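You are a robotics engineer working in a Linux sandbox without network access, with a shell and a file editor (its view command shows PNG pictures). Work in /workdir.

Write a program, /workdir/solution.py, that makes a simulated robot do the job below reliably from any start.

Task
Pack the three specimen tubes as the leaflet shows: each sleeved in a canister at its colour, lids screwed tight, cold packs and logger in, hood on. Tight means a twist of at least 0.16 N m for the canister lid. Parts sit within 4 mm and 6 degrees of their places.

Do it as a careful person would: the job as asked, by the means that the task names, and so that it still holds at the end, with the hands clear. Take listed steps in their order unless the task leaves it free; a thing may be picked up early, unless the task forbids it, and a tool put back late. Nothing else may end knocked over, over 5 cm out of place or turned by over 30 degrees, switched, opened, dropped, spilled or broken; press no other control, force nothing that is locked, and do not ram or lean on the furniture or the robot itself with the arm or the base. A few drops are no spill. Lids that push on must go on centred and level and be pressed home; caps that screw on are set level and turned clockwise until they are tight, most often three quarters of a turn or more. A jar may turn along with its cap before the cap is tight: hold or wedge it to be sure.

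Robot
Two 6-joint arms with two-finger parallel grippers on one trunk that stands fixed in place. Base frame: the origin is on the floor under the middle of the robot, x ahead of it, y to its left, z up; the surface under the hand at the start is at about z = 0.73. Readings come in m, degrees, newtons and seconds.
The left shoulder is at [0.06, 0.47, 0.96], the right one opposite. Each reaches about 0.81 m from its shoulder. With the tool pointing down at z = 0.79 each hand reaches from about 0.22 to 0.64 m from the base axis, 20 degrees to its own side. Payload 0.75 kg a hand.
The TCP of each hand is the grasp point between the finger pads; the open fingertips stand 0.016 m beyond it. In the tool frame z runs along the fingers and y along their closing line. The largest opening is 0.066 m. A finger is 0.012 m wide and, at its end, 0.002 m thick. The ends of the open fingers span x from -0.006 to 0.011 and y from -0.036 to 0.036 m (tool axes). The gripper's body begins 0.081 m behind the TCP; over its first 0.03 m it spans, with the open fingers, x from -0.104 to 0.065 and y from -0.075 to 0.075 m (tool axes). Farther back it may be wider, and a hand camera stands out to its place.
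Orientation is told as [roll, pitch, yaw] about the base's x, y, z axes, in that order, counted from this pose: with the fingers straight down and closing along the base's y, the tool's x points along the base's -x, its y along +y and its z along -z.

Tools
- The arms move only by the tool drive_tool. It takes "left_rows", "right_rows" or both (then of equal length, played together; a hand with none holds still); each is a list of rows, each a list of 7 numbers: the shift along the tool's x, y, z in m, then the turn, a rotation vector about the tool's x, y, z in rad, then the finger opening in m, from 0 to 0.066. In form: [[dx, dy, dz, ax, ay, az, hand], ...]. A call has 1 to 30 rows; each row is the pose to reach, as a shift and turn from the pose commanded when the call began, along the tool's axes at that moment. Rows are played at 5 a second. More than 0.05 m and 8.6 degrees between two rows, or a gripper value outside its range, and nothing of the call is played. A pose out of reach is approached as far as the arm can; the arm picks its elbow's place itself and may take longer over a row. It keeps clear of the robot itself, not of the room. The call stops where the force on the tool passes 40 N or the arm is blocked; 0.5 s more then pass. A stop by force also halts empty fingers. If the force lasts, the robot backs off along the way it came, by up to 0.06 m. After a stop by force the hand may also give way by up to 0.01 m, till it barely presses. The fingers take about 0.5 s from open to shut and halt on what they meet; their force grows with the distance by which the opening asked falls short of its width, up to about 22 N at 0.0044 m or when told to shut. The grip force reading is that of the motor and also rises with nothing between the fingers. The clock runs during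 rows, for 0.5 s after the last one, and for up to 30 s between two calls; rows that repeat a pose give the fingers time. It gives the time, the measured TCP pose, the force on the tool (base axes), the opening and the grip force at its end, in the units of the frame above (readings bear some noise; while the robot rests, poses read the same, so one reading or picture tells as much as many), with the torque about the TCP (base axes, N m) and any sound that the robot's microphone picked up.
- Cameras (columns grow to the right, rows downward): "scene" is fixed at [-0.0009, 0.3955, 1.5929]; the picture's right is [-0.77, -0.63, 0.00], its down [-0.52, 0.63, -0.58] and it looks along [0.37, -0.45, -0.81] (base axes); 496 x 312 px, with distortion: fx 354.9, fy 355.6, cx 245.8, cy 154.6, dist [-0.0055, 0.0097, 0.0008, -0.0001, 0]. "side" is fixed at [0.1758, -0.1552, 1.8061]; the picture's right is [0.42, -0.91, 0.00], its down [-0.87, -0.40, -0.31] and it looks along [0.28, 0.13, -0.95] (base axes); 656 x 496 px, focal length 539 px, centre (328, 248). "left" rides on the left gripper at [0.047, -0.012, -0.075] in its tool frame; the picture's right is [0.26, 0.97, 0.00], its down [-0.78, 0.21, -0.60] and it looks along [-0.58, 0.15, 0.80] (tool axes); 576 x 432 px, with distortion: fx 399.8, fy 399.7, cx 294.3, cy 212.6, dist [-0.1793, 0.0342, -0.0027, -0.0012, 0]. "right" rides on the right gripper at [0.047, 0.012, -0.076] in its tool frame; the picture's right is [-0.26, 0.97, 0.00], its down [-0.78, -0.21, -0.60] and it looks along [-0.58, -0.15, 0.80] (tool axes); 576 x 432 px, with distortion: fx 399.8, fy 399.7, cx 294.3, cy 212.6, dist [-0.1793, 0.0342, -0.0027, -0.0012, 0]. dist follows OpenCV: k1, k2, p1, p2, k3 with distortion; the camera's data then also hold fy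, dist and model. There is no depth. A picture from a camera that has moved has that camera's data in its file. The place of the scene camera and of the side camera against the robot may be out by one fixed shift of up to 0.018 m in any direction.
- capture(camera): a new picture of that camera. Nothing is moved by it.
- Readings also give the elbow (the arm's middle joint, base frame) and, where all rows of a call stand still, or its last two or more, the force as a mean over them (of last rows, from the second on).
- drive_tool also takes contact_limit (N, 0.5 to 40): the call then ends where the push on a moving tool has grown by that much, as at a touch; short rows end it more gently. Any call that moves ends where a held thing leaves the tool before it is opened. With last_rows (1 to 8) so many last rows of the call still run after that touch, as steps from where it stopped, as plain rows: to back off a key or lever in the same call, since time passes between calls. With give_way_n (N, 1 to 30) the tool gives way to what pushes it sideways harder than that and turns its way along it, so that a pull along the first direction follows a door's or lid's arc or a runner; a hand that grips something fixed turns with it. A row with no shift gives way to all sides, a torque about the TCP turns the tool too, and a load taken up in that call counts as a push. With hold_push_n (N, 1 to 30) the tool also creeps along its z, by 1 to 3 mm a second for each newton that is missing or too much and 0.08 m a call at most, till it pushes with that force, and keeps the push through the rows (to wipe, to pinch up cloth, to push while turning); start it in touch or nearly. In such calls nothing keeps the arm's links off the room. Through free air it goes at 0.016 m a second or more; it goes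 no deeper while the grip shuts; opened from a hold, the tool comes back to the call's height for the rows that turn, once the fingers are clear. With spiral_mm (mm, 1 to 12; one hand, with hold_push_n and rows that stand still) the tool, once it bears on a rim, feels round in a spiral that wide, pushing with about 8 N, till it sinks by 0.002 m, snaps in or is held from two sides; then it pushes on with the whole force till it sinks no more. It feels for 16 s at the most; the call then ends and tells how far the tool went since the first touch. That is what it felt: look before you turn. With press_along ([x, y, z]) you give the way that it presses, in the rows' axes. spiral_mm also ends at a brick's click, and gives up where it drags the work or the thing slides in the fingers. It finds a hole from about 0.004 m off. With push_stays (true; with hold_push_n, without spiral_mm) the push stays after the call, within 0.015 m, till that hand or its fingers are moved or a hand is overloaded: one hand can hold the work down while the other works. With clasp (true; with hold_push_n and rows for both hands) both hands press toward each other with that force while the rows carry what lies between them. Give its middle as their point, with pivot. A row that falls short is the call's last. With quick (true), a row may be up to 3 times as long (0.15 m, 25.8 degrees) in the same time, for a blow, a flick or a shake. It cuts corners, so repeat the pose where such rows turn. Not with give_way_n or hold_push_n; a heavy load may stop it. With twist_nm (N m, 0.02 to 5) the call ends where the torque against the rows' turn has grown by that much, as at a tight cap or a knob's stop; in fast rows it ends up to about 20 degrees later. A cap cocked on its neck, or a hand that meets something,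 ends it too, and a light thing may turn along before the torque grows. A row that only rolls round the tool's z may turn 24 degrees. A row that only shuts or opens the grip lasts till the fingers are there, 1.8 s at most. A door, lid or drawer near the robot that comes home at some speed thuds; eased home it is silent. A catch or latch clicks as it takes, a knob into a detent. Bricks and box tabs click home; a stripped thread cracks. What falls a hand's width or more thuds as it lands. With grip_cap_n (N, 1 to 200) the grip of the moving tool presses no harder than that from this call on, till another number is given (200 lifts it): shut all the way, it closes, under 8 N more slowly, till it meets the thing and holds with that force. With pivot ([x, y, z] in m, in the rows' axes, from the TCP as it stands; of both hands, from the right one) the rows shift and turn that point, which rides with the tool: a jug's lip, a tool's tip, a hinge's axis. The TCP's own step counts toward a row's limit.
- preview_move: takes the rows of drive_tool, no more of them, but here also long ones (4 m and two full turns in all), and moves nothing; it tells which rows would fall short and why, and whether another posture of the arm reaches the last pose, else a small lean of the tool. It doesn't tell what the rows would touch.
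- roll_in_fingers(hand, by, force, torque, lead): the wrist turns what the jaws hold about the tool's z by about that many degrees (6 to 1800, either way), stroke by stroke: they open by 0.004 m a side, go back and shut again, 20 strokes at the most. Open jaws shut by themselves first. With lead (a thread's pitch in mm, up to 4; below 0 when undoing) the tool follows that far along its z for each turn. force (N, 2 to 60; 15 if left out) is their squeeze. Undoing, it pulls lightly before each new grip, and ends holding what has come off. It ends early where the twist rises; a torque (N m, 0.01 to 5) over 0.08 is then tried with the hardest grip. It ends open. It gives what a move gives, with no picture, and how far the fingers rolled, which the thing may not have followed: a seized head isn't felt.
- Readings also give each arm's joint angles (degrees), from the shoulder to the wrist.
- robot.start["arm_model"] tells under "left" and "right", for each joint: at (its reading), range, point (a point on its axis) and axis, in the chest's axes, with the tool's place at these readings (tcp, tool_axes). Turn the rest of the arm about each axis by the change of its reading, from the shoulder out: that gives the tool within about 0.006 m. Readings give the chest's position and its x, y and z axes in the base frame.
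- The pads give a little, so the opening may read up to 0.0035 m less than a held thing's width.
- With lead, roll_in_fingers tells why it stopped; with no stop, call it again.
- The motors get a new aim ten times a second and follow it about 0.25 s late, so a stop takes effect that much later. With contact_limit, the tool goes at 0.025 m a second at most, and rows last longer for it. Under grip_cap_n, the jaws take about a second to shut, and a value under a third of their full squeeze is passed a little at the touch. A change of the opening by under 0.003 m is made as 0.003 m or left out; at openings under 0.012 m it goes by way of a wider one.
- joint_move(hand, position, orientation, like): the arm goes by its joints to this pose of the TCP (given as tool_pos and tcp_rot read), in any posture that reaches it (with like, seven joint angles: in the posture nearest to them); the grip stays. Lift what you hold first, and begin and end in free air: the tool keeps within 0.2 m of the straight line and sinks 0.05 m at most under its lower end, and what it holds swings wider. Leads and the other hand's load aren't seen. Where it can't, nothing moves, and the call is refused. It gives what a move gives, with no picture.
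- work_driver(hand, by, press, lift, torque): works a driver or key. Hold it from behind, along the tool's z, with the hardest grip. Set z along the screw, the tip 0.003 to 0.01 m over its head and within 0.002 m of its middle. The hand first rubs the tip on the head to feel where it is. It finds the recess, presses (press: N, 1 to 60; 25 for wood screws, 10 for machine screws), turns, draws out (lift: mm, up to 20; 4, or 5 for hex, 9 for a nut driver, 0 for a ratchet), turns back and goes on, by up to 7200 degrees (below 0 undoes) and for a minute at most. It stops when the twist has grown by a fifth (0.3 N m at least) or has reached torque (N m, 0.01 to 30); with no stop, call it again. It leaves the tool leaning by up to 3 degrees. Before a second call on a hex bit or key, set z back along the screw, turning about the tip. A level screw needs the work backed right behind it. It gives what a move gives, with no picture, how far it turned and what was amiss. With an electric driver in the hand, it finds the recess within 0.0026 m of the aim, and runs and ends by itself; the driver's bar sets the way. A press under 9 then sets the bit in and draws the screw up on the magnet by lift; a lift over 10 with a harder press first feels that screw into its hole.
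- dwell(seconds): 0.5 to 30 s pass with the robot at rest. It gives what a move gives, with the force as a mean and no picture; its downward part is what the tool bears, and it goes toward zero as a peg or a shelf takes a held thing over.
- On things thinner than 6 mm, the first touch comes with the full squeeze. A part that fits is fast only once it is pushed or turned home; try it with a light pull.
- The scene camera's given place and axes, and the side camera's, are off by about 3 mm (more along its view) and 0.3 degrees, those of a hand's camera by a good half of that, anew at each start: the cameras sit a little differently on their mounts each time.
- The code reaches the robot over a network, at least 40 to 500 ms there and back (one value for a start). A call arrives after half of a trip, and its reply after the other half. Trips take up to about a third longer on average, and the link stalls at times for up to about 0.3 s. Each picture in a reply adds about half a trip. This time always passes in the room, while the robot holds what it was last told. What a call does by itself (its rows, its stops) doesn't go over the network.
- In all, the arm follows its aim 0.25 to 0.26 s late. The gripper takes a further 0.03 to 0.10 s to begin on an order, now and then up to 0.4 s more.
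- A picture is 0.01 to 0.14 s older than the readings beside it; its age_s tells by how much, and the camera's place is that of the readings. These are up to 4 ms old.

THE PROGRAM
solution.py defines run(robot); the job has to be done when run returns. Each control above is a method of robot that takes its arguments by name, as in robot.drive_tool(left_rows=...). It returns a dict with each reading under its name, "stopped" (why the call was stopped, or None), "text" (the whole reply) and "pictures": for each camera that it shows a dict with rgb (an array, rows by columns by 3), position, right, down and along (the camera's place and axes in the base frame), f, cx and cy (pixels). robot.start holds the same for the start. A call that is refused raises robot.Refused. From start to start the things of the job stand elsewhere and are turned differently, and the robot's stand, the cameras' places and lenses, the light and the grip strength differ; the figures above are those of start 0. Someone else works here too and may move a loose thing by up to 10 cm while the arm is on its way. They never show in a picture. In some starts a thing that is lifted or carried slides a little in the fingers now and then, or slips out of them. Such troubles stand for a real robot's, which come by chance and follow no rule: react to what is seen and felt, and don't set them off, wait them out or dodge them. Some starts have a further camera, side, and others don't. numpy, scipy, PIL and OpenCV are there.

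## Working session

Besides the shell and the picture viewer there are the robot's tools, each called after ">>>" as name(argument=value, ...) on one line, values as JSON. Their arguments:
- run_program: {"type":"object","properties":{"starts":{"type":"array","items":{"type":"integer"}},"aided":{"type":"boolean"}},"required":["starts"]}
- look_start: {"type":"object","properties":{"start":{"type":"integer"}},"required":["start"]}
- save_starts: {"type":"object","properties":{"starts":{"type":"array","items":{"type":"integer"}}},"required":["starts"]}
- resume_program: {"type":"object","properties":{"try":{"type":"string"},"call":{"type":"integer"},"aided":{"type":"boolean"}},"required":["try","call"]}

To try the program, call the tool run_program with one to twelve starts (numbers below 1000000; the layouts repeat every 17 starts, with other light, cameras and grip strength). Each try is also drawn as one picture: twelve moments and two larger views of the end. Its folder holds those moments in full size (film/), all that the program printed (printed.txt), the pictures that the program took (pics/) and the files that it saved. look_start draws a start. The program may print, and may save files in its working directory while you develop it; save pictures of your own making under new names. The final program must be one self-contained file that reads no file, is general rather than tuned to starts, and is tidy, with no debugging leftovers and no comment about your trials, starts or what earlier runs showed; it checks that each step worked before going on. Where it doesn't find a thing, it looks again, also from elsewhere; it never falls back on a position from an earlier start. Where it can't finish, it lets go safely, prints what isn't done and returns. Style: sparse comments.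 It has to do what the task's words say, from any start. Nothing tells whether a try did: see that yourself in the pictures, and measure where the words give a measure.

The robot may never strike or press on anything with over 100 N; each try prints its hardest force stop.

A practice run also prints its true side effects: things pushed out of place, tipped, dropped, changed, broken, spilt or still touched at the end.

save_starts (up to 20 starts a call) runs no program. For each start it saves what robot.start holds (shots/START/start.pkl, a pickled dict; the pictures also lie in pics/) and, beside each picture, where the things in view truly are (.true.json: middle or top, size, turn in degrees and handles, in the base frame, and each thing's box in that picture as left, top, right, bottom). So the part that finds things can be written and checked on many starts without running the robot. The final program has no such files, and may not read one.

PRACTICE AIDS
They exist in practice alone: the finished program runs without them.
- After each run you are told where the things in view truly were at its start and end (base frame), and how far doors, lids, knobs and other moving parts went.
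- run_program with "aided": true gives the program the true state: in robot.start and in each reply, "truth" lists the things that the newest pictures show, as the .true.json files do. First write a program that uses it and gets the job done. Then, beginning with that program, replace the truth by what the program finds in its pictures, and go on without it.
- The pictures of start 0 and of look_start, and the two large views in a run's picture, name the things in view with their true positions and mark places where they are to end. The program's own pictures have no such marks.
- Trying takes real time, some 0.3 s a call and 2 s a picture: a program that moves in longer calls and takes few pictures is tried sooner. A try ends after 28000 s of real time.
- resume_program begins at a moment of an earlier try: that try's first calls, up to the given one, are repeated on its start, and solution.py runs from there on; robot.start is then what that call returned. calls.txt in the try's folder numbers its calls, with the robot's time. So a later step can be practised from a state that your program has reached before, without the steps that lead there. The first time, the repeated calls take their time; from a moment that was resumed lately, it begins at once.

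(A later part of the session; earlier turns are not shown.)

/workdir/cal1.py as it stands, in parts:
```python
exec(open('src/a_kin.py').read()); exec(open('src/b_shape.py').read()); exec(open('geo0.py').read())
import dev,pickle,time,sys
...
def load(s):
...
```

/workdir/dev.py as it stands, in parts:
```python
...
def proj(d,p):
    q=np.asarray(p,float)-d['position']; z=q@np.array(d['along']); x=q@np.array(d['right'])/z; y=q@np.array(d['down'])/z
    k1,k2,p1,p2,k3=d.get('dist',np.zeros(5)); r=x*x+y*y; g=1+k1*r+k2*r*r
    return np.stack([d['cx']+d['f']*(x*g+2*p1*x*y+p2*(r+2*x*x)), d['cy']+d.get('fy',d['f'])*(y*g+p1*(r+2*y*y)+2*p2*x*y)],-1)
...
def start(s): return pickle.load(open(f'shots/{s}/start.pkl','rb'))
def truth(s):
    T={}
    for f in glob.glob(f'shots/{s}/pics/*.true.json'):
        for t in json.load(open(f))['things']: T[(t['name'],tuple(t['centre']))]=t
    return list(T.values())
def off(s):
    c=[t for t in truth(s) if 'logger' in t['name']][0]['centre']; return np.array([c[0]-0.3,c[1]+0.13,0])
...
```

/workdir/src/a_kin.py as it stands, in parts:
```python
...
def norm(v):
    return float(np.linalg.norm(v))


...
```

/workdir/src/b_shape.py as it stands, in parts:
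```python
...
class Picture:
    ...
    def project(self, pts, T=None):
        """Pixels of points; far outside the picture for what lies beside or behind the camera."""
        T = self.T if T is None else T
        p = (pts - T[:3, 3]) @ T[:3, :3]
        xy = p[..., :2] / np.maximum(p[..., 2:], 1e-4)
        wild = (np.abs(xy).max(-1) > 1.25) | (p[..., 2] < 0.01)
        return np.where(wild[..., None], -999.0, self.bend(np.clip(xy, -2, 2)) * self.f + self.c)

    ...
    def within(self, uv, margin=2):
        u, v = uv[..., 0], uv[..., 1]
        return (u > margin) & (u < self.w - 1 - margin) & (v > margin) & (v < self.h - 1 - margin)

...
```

```bash
cd /workdir && cat probe.py && cat cal4.py && cat cal5.py && cat shots/0/pics/000_side.true.json | head -c 1500; ls runs/003_start0/pics | head; cat mont.py
```

```text
import pickle,time
def run(robot):
    log=[]
    def do(name,**k):
        t=time.time()
        try: r=getattr(robot,name)(**k)
        except robot.Refused as e:
            print(name,k,'REFUSED',e); return None
        r=dict(r); r.pop('truth',None)
        log.append((name,k,r,time.time()-t)); return r
    def jm(h,T): return do('joint_move',hand=h,position=T[:3,3].tolist(),orientation=to_rpy(T[:3,:3]).tolist())
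    c=[t for t in robot.start['truth'] if 'logger' in t['name']][0]['centre']; o=vec(c[0]-0.3,c[1]+0.13,0)
    rng=np.random.default_rng(int(abs(robot.start['left_tool_pos'][0])*1e4))
    park={h:pose((0.27,0.45*SIDE[h],1.02),DOWN) for h in HANDS}
    for h in HANDS: jm(h,park[h])
    for h in HANDS:
        n=0; prev=None
        CP=vec(0.047,-0.012*SIDE[h],-0.075); CA=vec(-0.576,0.152*SIDE[h],0.803)
        while n<20:
            tgt=vec(0.46,-0.07,0.775)+o+rng.normal(size=3)*[0.02,0.04,0]
            if n>=15: tgt=vec(*([0.5,0.22,0.75] if h=='left' else [0.32,-0.3,0.75]))+o+rng.normal(size=3)*[0.03,0.05,0]
            s=shoulder(h); hd=math.atan2(tgt[1]-s[1],tgt[0]-s[0])+rng.normal()*0.5
            R=leaning(hd,rng.uniform(-0.5,0.85),rng.uniform(-1.3,1.3))
            d=rng.uniform(0.16,0.36)
            a=R@unit(CA+vec(0.2,0,0.15)); p=tgt-a*d-R@CP
            T=pose(p,R); q=ik(h,T)
            if not in_range(q,0.15) or stretch(h,T)>0.598 or p[2]<0.9 or p[2]>1.05 or q[4]<0.3 or abs(q[3])>1.4 or p[0]>0.5+o[0] or p[0]<0.22: continue
            if jm(h,T) is None: continue
            do('dwell',seconds=0.5); do('capture',camera=h); n+=1
        jm(h,park[h])
    do('capture',camera='side');do('capture',camera='scene')
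    for yaw,w in((0,0.066),(-45,0.066),(-90,0.066),(-90,0.02),(-135,0.02),(90,0.04)):
        if jm('left',pose((0.33,0.17,0.96),rz(yaw*DEG)@DOWN)) is None: continue
        do('drive_tool',left_rows=[[0,0,0,0,0,0,w]])
        if yaw==0: jm('right',pose((0.33,-0.02,0.97),leaning(math.pi/2,45*DEG)))
        do('dwell',seconds=0.5); do('capture',camera='right'); do('capture',camera='left')
    jm('left',park['left'])
    jm('right',pose((0.3,-0.3,0.97),DOWN))
    for d in ([-0.05,0,0],[0.05,0,0],[0,0.05,0],[0,-0.05,0]):
        do('drive_tool',right_rows=[[d[0]*i,d[1]*i,0,0,0,0,0.066] for i in range(1,5)]); do('dwell',seconds=0.5)
    for ax in range(3):
      for sg in (1,1,1,1,1,1,-1,-1,-1,-1,-1,-1,-1,-1):
        row=[0,0,0,0,0,0,0.066]; row[ax]=sg*0.0015
        do('drive_tool',right_rows=[row]*2)
    pickle.dump((o,log),open('log.pkl','wb'))
    for n in set(l[0] for l in log): print(n,np.mean([l[3] for l in log if l[0]==n]))
exec(open('src/a_kin.py').read()); import pickle
np.set_printoptions(precision=2,suppress=True,linewidth=190)
D=pickle.load(open('kin.pkl','rb')); SC=np.array([1e3,1e3,1e3,57.3,57.3,57.3])
def grav(h,q):
    T,P,A=chain(h,q); s=P[0]
    ms=[(0.8,s+0.7*(P[2]-s),1),(0.75,P[2]+0.55*(P[3]-P[2]),2),(0.1,P[3]+0.04*T[:3,2],4),(0.65,apply(T,vec(-0.025,0,-0.1)),5)]
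    return np.array([sum(A[j]@np.cross(c-P[j],-9.81*m*EZ) for m,c,k in ms if k>=j) for j in range(6)])
def model(h,q,qc,x,use):
    g=grav(h,q); dq=x[:6]+x[6:12]*g+x[12:18]*np.tanh(g/0.03)+x[18:24]*np.clip((qc-q+vec(0,.55,.42,0,0,0)*DEG)/(vec(.25,.55,.5,.15,.2,.3)*DEG),-1,1)+x[42:48]*np.sin(q)+x[48:54]*np.cos(q)
    T,P,A=chain(h,q+dq)
    T=shifted(T,x[36]*unit(P[2]-P[0])+x[37]*unit(P[3]-P[2])+x[38]*A[1])
    T=T@pose(x[24:27],rot(x[27:30])); T=turned(T,shoulder(h),rot(x[33:36])); return shifted(T,x[30:33])
base=np.zeros(54); base[:6]=3*DEG
def pri(names):
    s=base.copy()+1e-9
    if 'g' in names: s[6:12]=np.array([0,.3,.5,1,1,1])*DEG+1e-9
    if 'gs' in names: s[12:18]=0.5*DEG
    if 'bl' in names: s[18:24]=0.5*DEG
    if 'tool' in names: s[24:27]=0.003; s[27:30]=0.5*DEG
    if 'base' in names: s[30:33]=0.005; s[33:36]=0.5*DEG
    if 'len' in names: s[36:39]=0.003
    if 'sin' in names: s[42:54]=0.5*DEG
    return s
N=np.array([.0004]*3+[.1*DEG]*3)
for names in (['tool'],['tool','base'],['tool','g'],['tool','gs'],['tool','bl'],['tool','len'],['tool','sin'],['tool','g','gs'],['tool','g','gs','bl'],['tool','g','gs','bl','base'],['tool','g','gs','bl','base','len'],['tool','g','gs','bl','base','len','sin']):
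    R=[];X=[];LOO=[]; s=pri(names); act=np.flatnonzero(s>1e-8)
    for (st,h),d in D.items():
        x=np.zeros(54)
        for it in range(2):
            f=lambda x: np.concatenate([gap(T,model(h,q,qc,x,0))/N for q,T,Tr,qc,_ in d]); r=f(x)
            J=np.array([(r-f(x+1e-5*np.eye(54)[k]))/1e-5 for k in act]).T; H=J.T@J+np.diag(1/s[act]**2)
            x[act]+=np.linalg.solve(H,J.T@r-x[act]/s[act]**2)
        r=f(x); Hi=np.linalg.inv(H)
        for i in range(len(d)):
            Ji=J[6*i:6*i+6]; LOO.append(np.linalg.solve(np.eye(6)-Ji@Hi@Ji.T,r[6*i:6*i+6])*N*SC)
        X.append(x)
    print(names,np.sqrt(np.mean(np.square(LOO),0)))
    if names in(['tool','g','gs','bl'],['tool','g','gs','bl','base','len']):
        for x in X: print('   ',(x[:6]/DEG).round(1),(x[7:12]/DEG).round(2),(x[15:18]/DEG).round(2),(x[18:24]/DEG).round(2),(x[24:30]*SC).round(1),(x[30:36]*SC).round(1),(x[36:39]*1e3).round(1))
print({k:(d[0][4][:3,3]*1e3).round(1) for k,d in D.items()}); print(D[0,'left'][0][4][:3,:3].round(4).tolist())
src=open('cal4.py').read(); exec(src[:src.index('def model')])
for st in (0,3,8,16):
    o,L=pickle.load(open(f'runs/003_start{st}/log.pkl','rb'))
    for h in HANDS:
        rows=[];prev=None
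        for i,(n,k,r,dt) in enumerate(L):
            if n=='joint_move' and k['hand']==h:
                q=ik(h,pose(r[h+'_tool_pos'],from_rpy(r[h+'_tcp_rot']))); qc=ik(h,pose(k['position'],from_rpy(k['orientation'])))
                if prev is not None and L[i+1][0]=='dwell':
                    r2=L[i+1][2]; q2=ik(h,pose(r2[h+'_tool_pos'],from_rpy(r2[h+'_tcp_rot'])))
                    rows.append((q-qc,q2-qc,np.sign(qc-prev),grav(h,q),abs(qc-prev)>3*DEG))
                prev=q
        e,e2,s,g,big=map(np.array,zip(*rows)); out=''
        for j in range(6):
            A=np.c_[g[:,j],-s[:,j]][big[:,j]]; x=np.linalg.lstsq(A,e[big[:,j],j]/DEG,rcond=1e-3)[0]; x2=np.linalg.lstsq(A,e2[big[:,j],j]/DEG,rcond=1e-3)[0]
            out+=' | %.2f %.2f/%.2f (%.2f)'%(x[0],x[1],x2[1],np.std(A@x-e[big[:,j],j]/DEG))
        print(st,h[0],out)
print(g.mean(0),g.std(0))
{"time_s": 0.0, "things": [{"name": "square canister", "centre": [0.405, 0.3, 0.771], "size": [0.046, 0.046, 0.066], "yaw": -90.0, "tilt": 0, "foot_top_z": [0.738, 0.804], "box": [159, 198, 194, 233]}, {"name": "absorbent sleeve", "centre": [0.468, 0.313, 0.776], "size": [0.036, 0.036, 0.076], "yaw": -30.0, "tilt": 0, "foot_top_z": [0.738, 0.814], "box": [172, 170, 198, 201]}, {"name": "red capped specimen tube", "centre": [0.56, 0.22, 0.786], "size": [0.018, 0.018, 0.088], "yaw": -90.0, "tilt": 0, "foot_top_z": [0.742, 0.83], "box": [237, 151, 250, 172]}, {"name": "square canister", "centre": [0.405, 0.22, 0.771], "size": [0.046, 0.046, 0.066], "yaw": -90.0, "tilt": 0, "foot_top_z": [0.738, 0.804], "box": [194, 214, 227, 248]}, {"name": "absorbent sleeve", "centre": [0.506, 0.216, 0.776], "size": [0.036, 0.036, 0.076], "yaw": 169.0, "tilt": 0, "foot_top_z": [0.738, 0.814], "box": [223, 173, 246, 203]}, {"name": "yellow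 capped specimen tube", "centre": [0.56, 0.14, 0.786], "size": [0.018, 0.018, 0.088], "yaw": -90.0, "tilt": 0, "foot_top_z": [0.742, 0.83], "box": [272, 165, 284, 187]}, {"name": "square canister", "centre": [0.41, 0.106, 0.771], "size": [0.046, 0.046, 0.066], "yaw": 117.0, "tilt": 0, "foot_top_z": [0.738, 0.804], "box": [248, 235, 274, 266]}, {"name": "absorbent sleeve", "centre": [0.508, 0.145, 0.776], "size": [0.036, 0.036, 0.076], "yaw": -124.0, "tilt": 0, "foot_top_z": [0.738, 0.814], "box": [255, 185, 276, 215]}, {"name": "green capped specimen tube", "ce000_left.json
000_left.png
000_right.json
000_right.png
000_scene.json
000_scene.png
000_side.json
000_side.png
006_left.json
006_left.png
import sys,cv2,numpy as np
out=sys.argv[1]; n=int(sys.argv[2]); s=float(sys.argv[3]); ims=[]
for f in sys.argv[4:]:
    im=cv2.imread(f); im=cv2.resize(im,(int(576*s),int(432*s)),interpolation=cv2.INTER_AREA if s<1 else cv2.INTER_CUBIC)
    cv2.putText(im,f.split('/')[-1][:-4],(5,16),0,0.5,(0,255,255),1); ims.append(im)
while len(ims)%n: ims.append(ims[0]*0)
cv2.imwrite(out,np.vstack([np.hstack(ims[i:i+n]) for i in range(0,len(ims),n)]))
```

View /workdir/start0/pics/000_side.png

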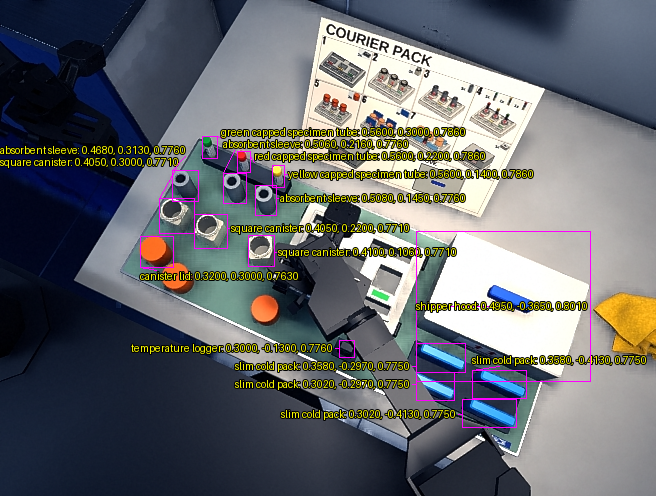

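View /workdir/start0/pics/000_scene.png

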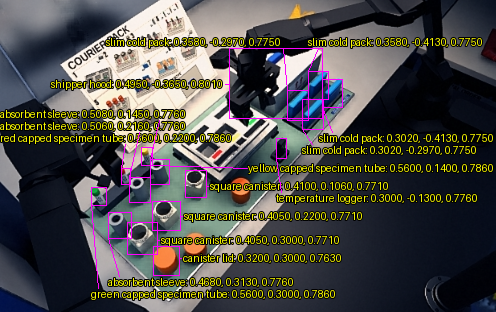

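```bash
cd /workdir && ls runs/003_start8/pics/*.png | wc -l; F=($(ls runs/003_start8/pics/*.png)); python mont.py v/a.png 3 0.9 ${F[6]} ${F[10]} ${F[19]} ${F[21]} ${F[23]} ${F[30]} ${F[39]} ${F[41]} ${F[42]}; python - <<'E'
import dev,numpy as np
for s in range(17):
    o=dev.off(s); T=dev.truth(s)
    out=[]
    for k in ('square','sleeve','lid','pack','hood'):
        out.append(k[:3]+' '+' '.join('(%d,%d,%d|%d,%d)'%(*(np.round((np.array(t['centre'])-o-[.455,-.07,.73])*1000)),t['yaw'],t['tilt']) for t in T if k in t['name'] and not (k=='pack' and abs(t['centre'][2]-0.775)<0.0015 and t['yaw']%90==0)))
    print(s,o[:2].round(2),' ; '.join(out))
E
```

```text
58
0 [0. 0.] squ (-50,370,41|-90,0) (-50,290,41|-90,0) (-45,176,41|117,0) ; sle (13,383,46|-30,0) (51,286,46|169,0) (53,215,46|-124,0) ; lid (-135,370,33|-90,0) ; pac  ; hoo (40,-295,71|-90,0)
1 [ 0.05 -0.05] squ (-5,449,37|108,11) (-50,290,41|-90,0) (-41,207,41|100,0) ; sle (30,370,46|-90,0) (48,288,46|4,0) (47,177,46|-161,0) ; lid (-102,445,30|-33,11) ; pac (-235,-417,9|-92,90) ; hoo (40,-295,71|-90,0)
2 [ 0.05 -0.05] squ (-50,370,41|-90,0) (-50,290,41|-90,0) (-34,178,41|119,0) ; sle (19,402,46|12,0) (30,290,46|-90,0) (55,175,46|43,0) ; lid (-134,402,33|151,0) ; pac (-157,-479,9|-3,90) ; hoo (40,-295,71|-90,0)
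3 [ 0.05 -0.05] squ (-44,438,39|161,16) (-68,325,41|-72,0) (-48,243,41|124,0) ; sle (57,482,17|177,90) (0,336,46|-25,0) (30,210,46|-90,0) ; lid (-176,393,33|132,0) ; pac (-96,-478,9|-157,90) ; hoo (40,-295,71|-90,0)
4 [0.05 0.  ] squ (-50,370,41|-90,0) (-25,308,41|-95,0) (-35,178,41|-111,0) ; sle (-8,475,17|-1,90) (44,288,46|-36,0) (40,207,46|-74,0) ; lid (-191,378,33|-45,0) ; pac  ; hoo (40,-295,71|-90,0)
5 [0.05 0.05] squ (-50,370,41|-90,0) (-50,290,41|-90,0) (-50,210,41|-90,0) ; sle (30,370,46|-90,0) (30,290,46|-90,0) (30,210,46|-90,0) ; lid (-182,384,33|1,0) ; pac (-233,-321,9|-90,90) (-111,-477,9|14,90) ; hoo (69,-307,71|-89,0)
6 [ 0.05 -0.05] squ (-50,370,41|-90,0) (-50,290,41|-90,0) (-50,210,41|-90,0) ; sle (24,419,46|65,0) (55,330,46|146,0) (11,191,46|-134,0) ; lid (-188,445,29|-129,10) ; pac (-162,-468,9|177,90) ; hoo (40,-295,71|-90,0)
7 [0.05 0.1 ] squ (-38,408,41|22,0) (-50,290,41|-90,0) (-31,185,41|-112,0) ; sle (42,375,46|-118,0) (14,284,46|-83,0) (57,191,46|147,0) ; lid (-182,361,33|-161,0) ; pac (-126,-414,41|6,0) (-193,-270,41|-89,0) ; hoo (40,-295,71|-90,0)
8 [0.05 0.1 ] squ (-50,370,41|-90,0) (-39,279,41|-74,0) (-76,192,41|-22,0) ; sle (13,473,17|175,90) (28,319,46|157,0) (37,184,46|136,0) ; lid (-145,387,33|160,0) ; pac (-189,-341,41|103,0) (-235,-215,9|94,90) ; hoo (40,-295,71|-90,0)
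9 [0.05 0.  ] squ (-34,375,41|24,0) (-50,290,41|-90,0) (-45,180,41|-32,0) ; sle (48,381,46|-36,0) (17,282,46|-146,0) (48,179,46|-38,0) ; lid (-156,397,33|-141,0) ; pac (-241,-362,9|76,90) ; hoo (40,-295,71|-90,0)
10 [0.05 0.05] squ (-44,390,41|142,0) (-67,307,41|-112,0) (-50,210,41|-90,0) ; sle (30,370,46|-90,0) (30,290,46|-90,0) (47,235,46|-121,0) ; lid (-157,379,33|56,0) ; pac (-184,-404,41|126,0) (-189,-232,41|-79,0) ; hoo (40,-295,71|-90,0)
11 [0.1 0. ] squ (-50,370,41|-90,0) (-50,290,41|-90,0) (-44,218,41|-4,0) ; sle (25,418,46|3,0) (12,286,46|13,0) (23,232,46|-2,0) ; lid (-192,360,33|80,0) ; pac (-140,-446,33|175,0) ; hoo (40,-295,71|-90,0)
12 [0.05 0.1 ] squ (-23,410,41|-153,0) (-50,290,41|-90,0) (-48,183,41|-134,0) ; sle (88,472,18|-3,90) (30,290,46|-90,0) (43,197,46|88,0) ; lid (-130,402,33|22,0) ; pac (-128,-477,9|28,90) ; hoo (40,-295,71|-90,0)
13 [0.05 0.  ] squ (-50,370,41|-90,0) (-43,280,41|-43,0) (-50,210,41|-90,0) ; sle (44,354,46|-170,0) (30,290,46|-90,0) (35,185,46|-160,0) ; lid (-152,370,33|159,0) ; pac  ; hoo (40,-295,71|-90,0)
14 [0.05 0.05] squ (-38,404,41|-64,0) (-41,282,41|11,0) (-47,188,41|58,0) ; sle (38,419,46|66,0) (62,324,46|88,0) (26,196,46|153,0) ; lid (-139,436,31|171,16) ; pac (-185,-474,12|135,93) (-194,-279,41|-88,0) ; hoo (40,-295,71|-90,0)
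15 [0.1  0.05] squ (-37,423,41|-99,0) (-50,290,41|-90,0) (-50,210,41|-90,0) ; sle (33,355,46|-61,0) (30,290,46|-90,0) (7,196,46|-164,0) ; lid (-186,411,33|-108,2) ; pac (-179,-475,12|145,97) ; hoo (40,-295,71|-90,0)
16 [0.1  0.05] squ (-50,370,41|-90,0) (-50,290,41|-90,0) (-50,210,41|-90,0) ; sle (15,386,46|-106,0) (44,280,46|-59,0) (11,168,46|96,0) ; lid (-135,370,33|-90,0) ; pac  ; hoo (40,-295,71|-90,0)
```

View /workdir/v/a.png

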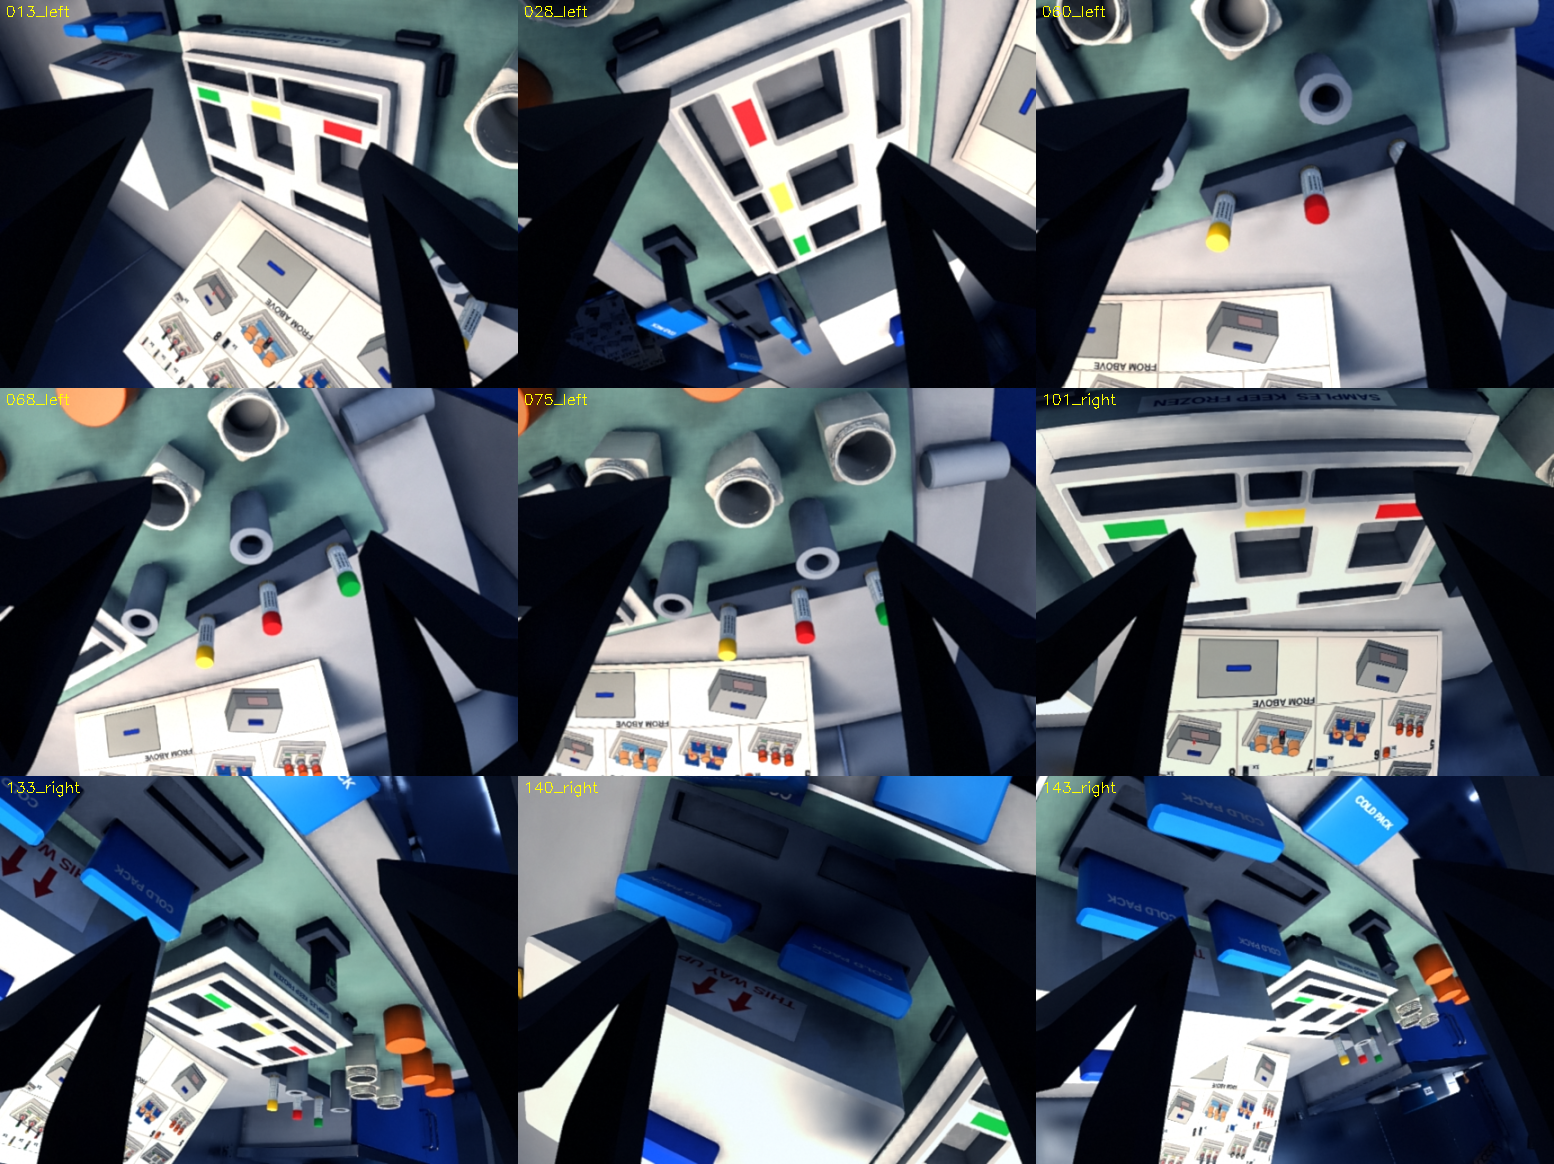

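```bash
cd /workdir
cat > t.py <<'E'
import dev,cv2,numpy as np
ims=[]
for s in (0,1,5,8,11,13,15,16):
    st=dev.start(s); p=st['pictures']['scene']; im=cv2.resize(p['rgb'][...,::-1],None,fx=1.0,fy=1.0)
    o=dev.off(s)+[.455,-.07,.73]
    for x,z in((.15,0),(.25,.1),(.35,.2)):
        uv=dev.proj(p,np.array([[x,-.4,z],[x,.5,z]])+o).astype(int); cv2.line(im,tuple(uv[0].tolist()),tuple(uv[1].tolist()),(255,0,255),1)
    cv2.putText(im,str(s)+(' side' if 'side' in st['pictures'] else ''),(5,16),0,0.5,(0,255,255),1); ims.append(im[:220,:380])
cv2.imwrite('v/a.png',np.vstack([np.hstack(ims[:4]),np.hstack(ims[4:])]))
E
python t.py; python - <<'E'
import dev,numpy as np,cv2
# triangulate leaflet corners in start 0 from scene + side
st=dev.start(0)['pictures']
def ray(d,u,v):
    x=(u-d['cx'])/d['f']; y=(v-d['cy'])/d['f']; r=np.array(d['along'])+x*np.array(d['right'])+y*np.array(d['down']); return np.array(d['position']),r/np.linalg.norm(r)
for a,b in(((61,70),(321,18)),((212,4),(543,88)),((130,168),(305,160))):
    A=np.zeros((3,3));B=np.zeros(3)
    for o,r in(ray(st['scene'],*a),ray(st['side'],*b)):
        M=np.eye(3)-np.outer(r,r);A+=M;B+=M@o
    print(np.linalg.solve(A,B)-[.455,-.07,.73])
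E
```

```text
[0.3617 0.221  0.251 ]
[ 0.2741 -0.2012  0.3088]
[ 0.2415  0.2134 -0.0997]
```

View /workdir/v/a.png

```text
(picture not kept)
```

```bash
cd /workdir && cp src/a_kin.py old_a_kin.py && cp src/b_shape.py old_b_shape.py && sed -i "s#src/a_kin.py#old_a_kin.py#; s#src/b_shape.py#old_b_shape.py#" cal*.py && cat > t.py <<'E'
import dev,cv2,numpy as np,glob
# close crops of logger, pack, sleeve, lid from calibration pictures
exec(open('cal1.py').read().split("if __name__")[0])
res=pickle.load(open('cal1.pkl','rb'))
def crops(s,name,n=4,size=.06):
    M,P=load(s); t=[t for t in dev.truth(s) if name in t['name']]
    t=sorted(t,key=lambda t:-t['tilt'])[0]; c=np.array(t['centre']); out=[]
    for i,p in enumerate(P):
        p.T=res[s,i]; uv=p.project(c[None])[0]; d=norm(c-p.T[:3,3]); r=size*400/d
        if p.within(uv,r*.6):
            A=np.array([[110/r,0,110-uv[0]*110/r],[0,110/r,110-uv[1]*110/r]]); out.append((d,cv2.warpAffine(np.clip(255*(p.rgb[...,::-1]/255)**.7,0,255).astype('u1'),A,(220,220),flags=cv2.INTER_CUBIC)))
    out=[o[1] for o in sorted(out,key=lambda o:o[0])][:n]
    return out+[np.zeros((220,220,3),'u1')]*(n-len(out))
rows=[crops(0,'logger')+crops(8,'logger',3),crops(8,'sleeve')+crops(3,'sleeve',3),crops(8,'pack')+crops(3,'pack',3),crops(0,'lid')+crops(16,'square',3)]
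cv2.imwrite('v/a.png',np.vstack([np.hstack(r) for r in rows]))
E
OMP_NUM_THREADS=1 python t.py
```

```text
(no output)
```

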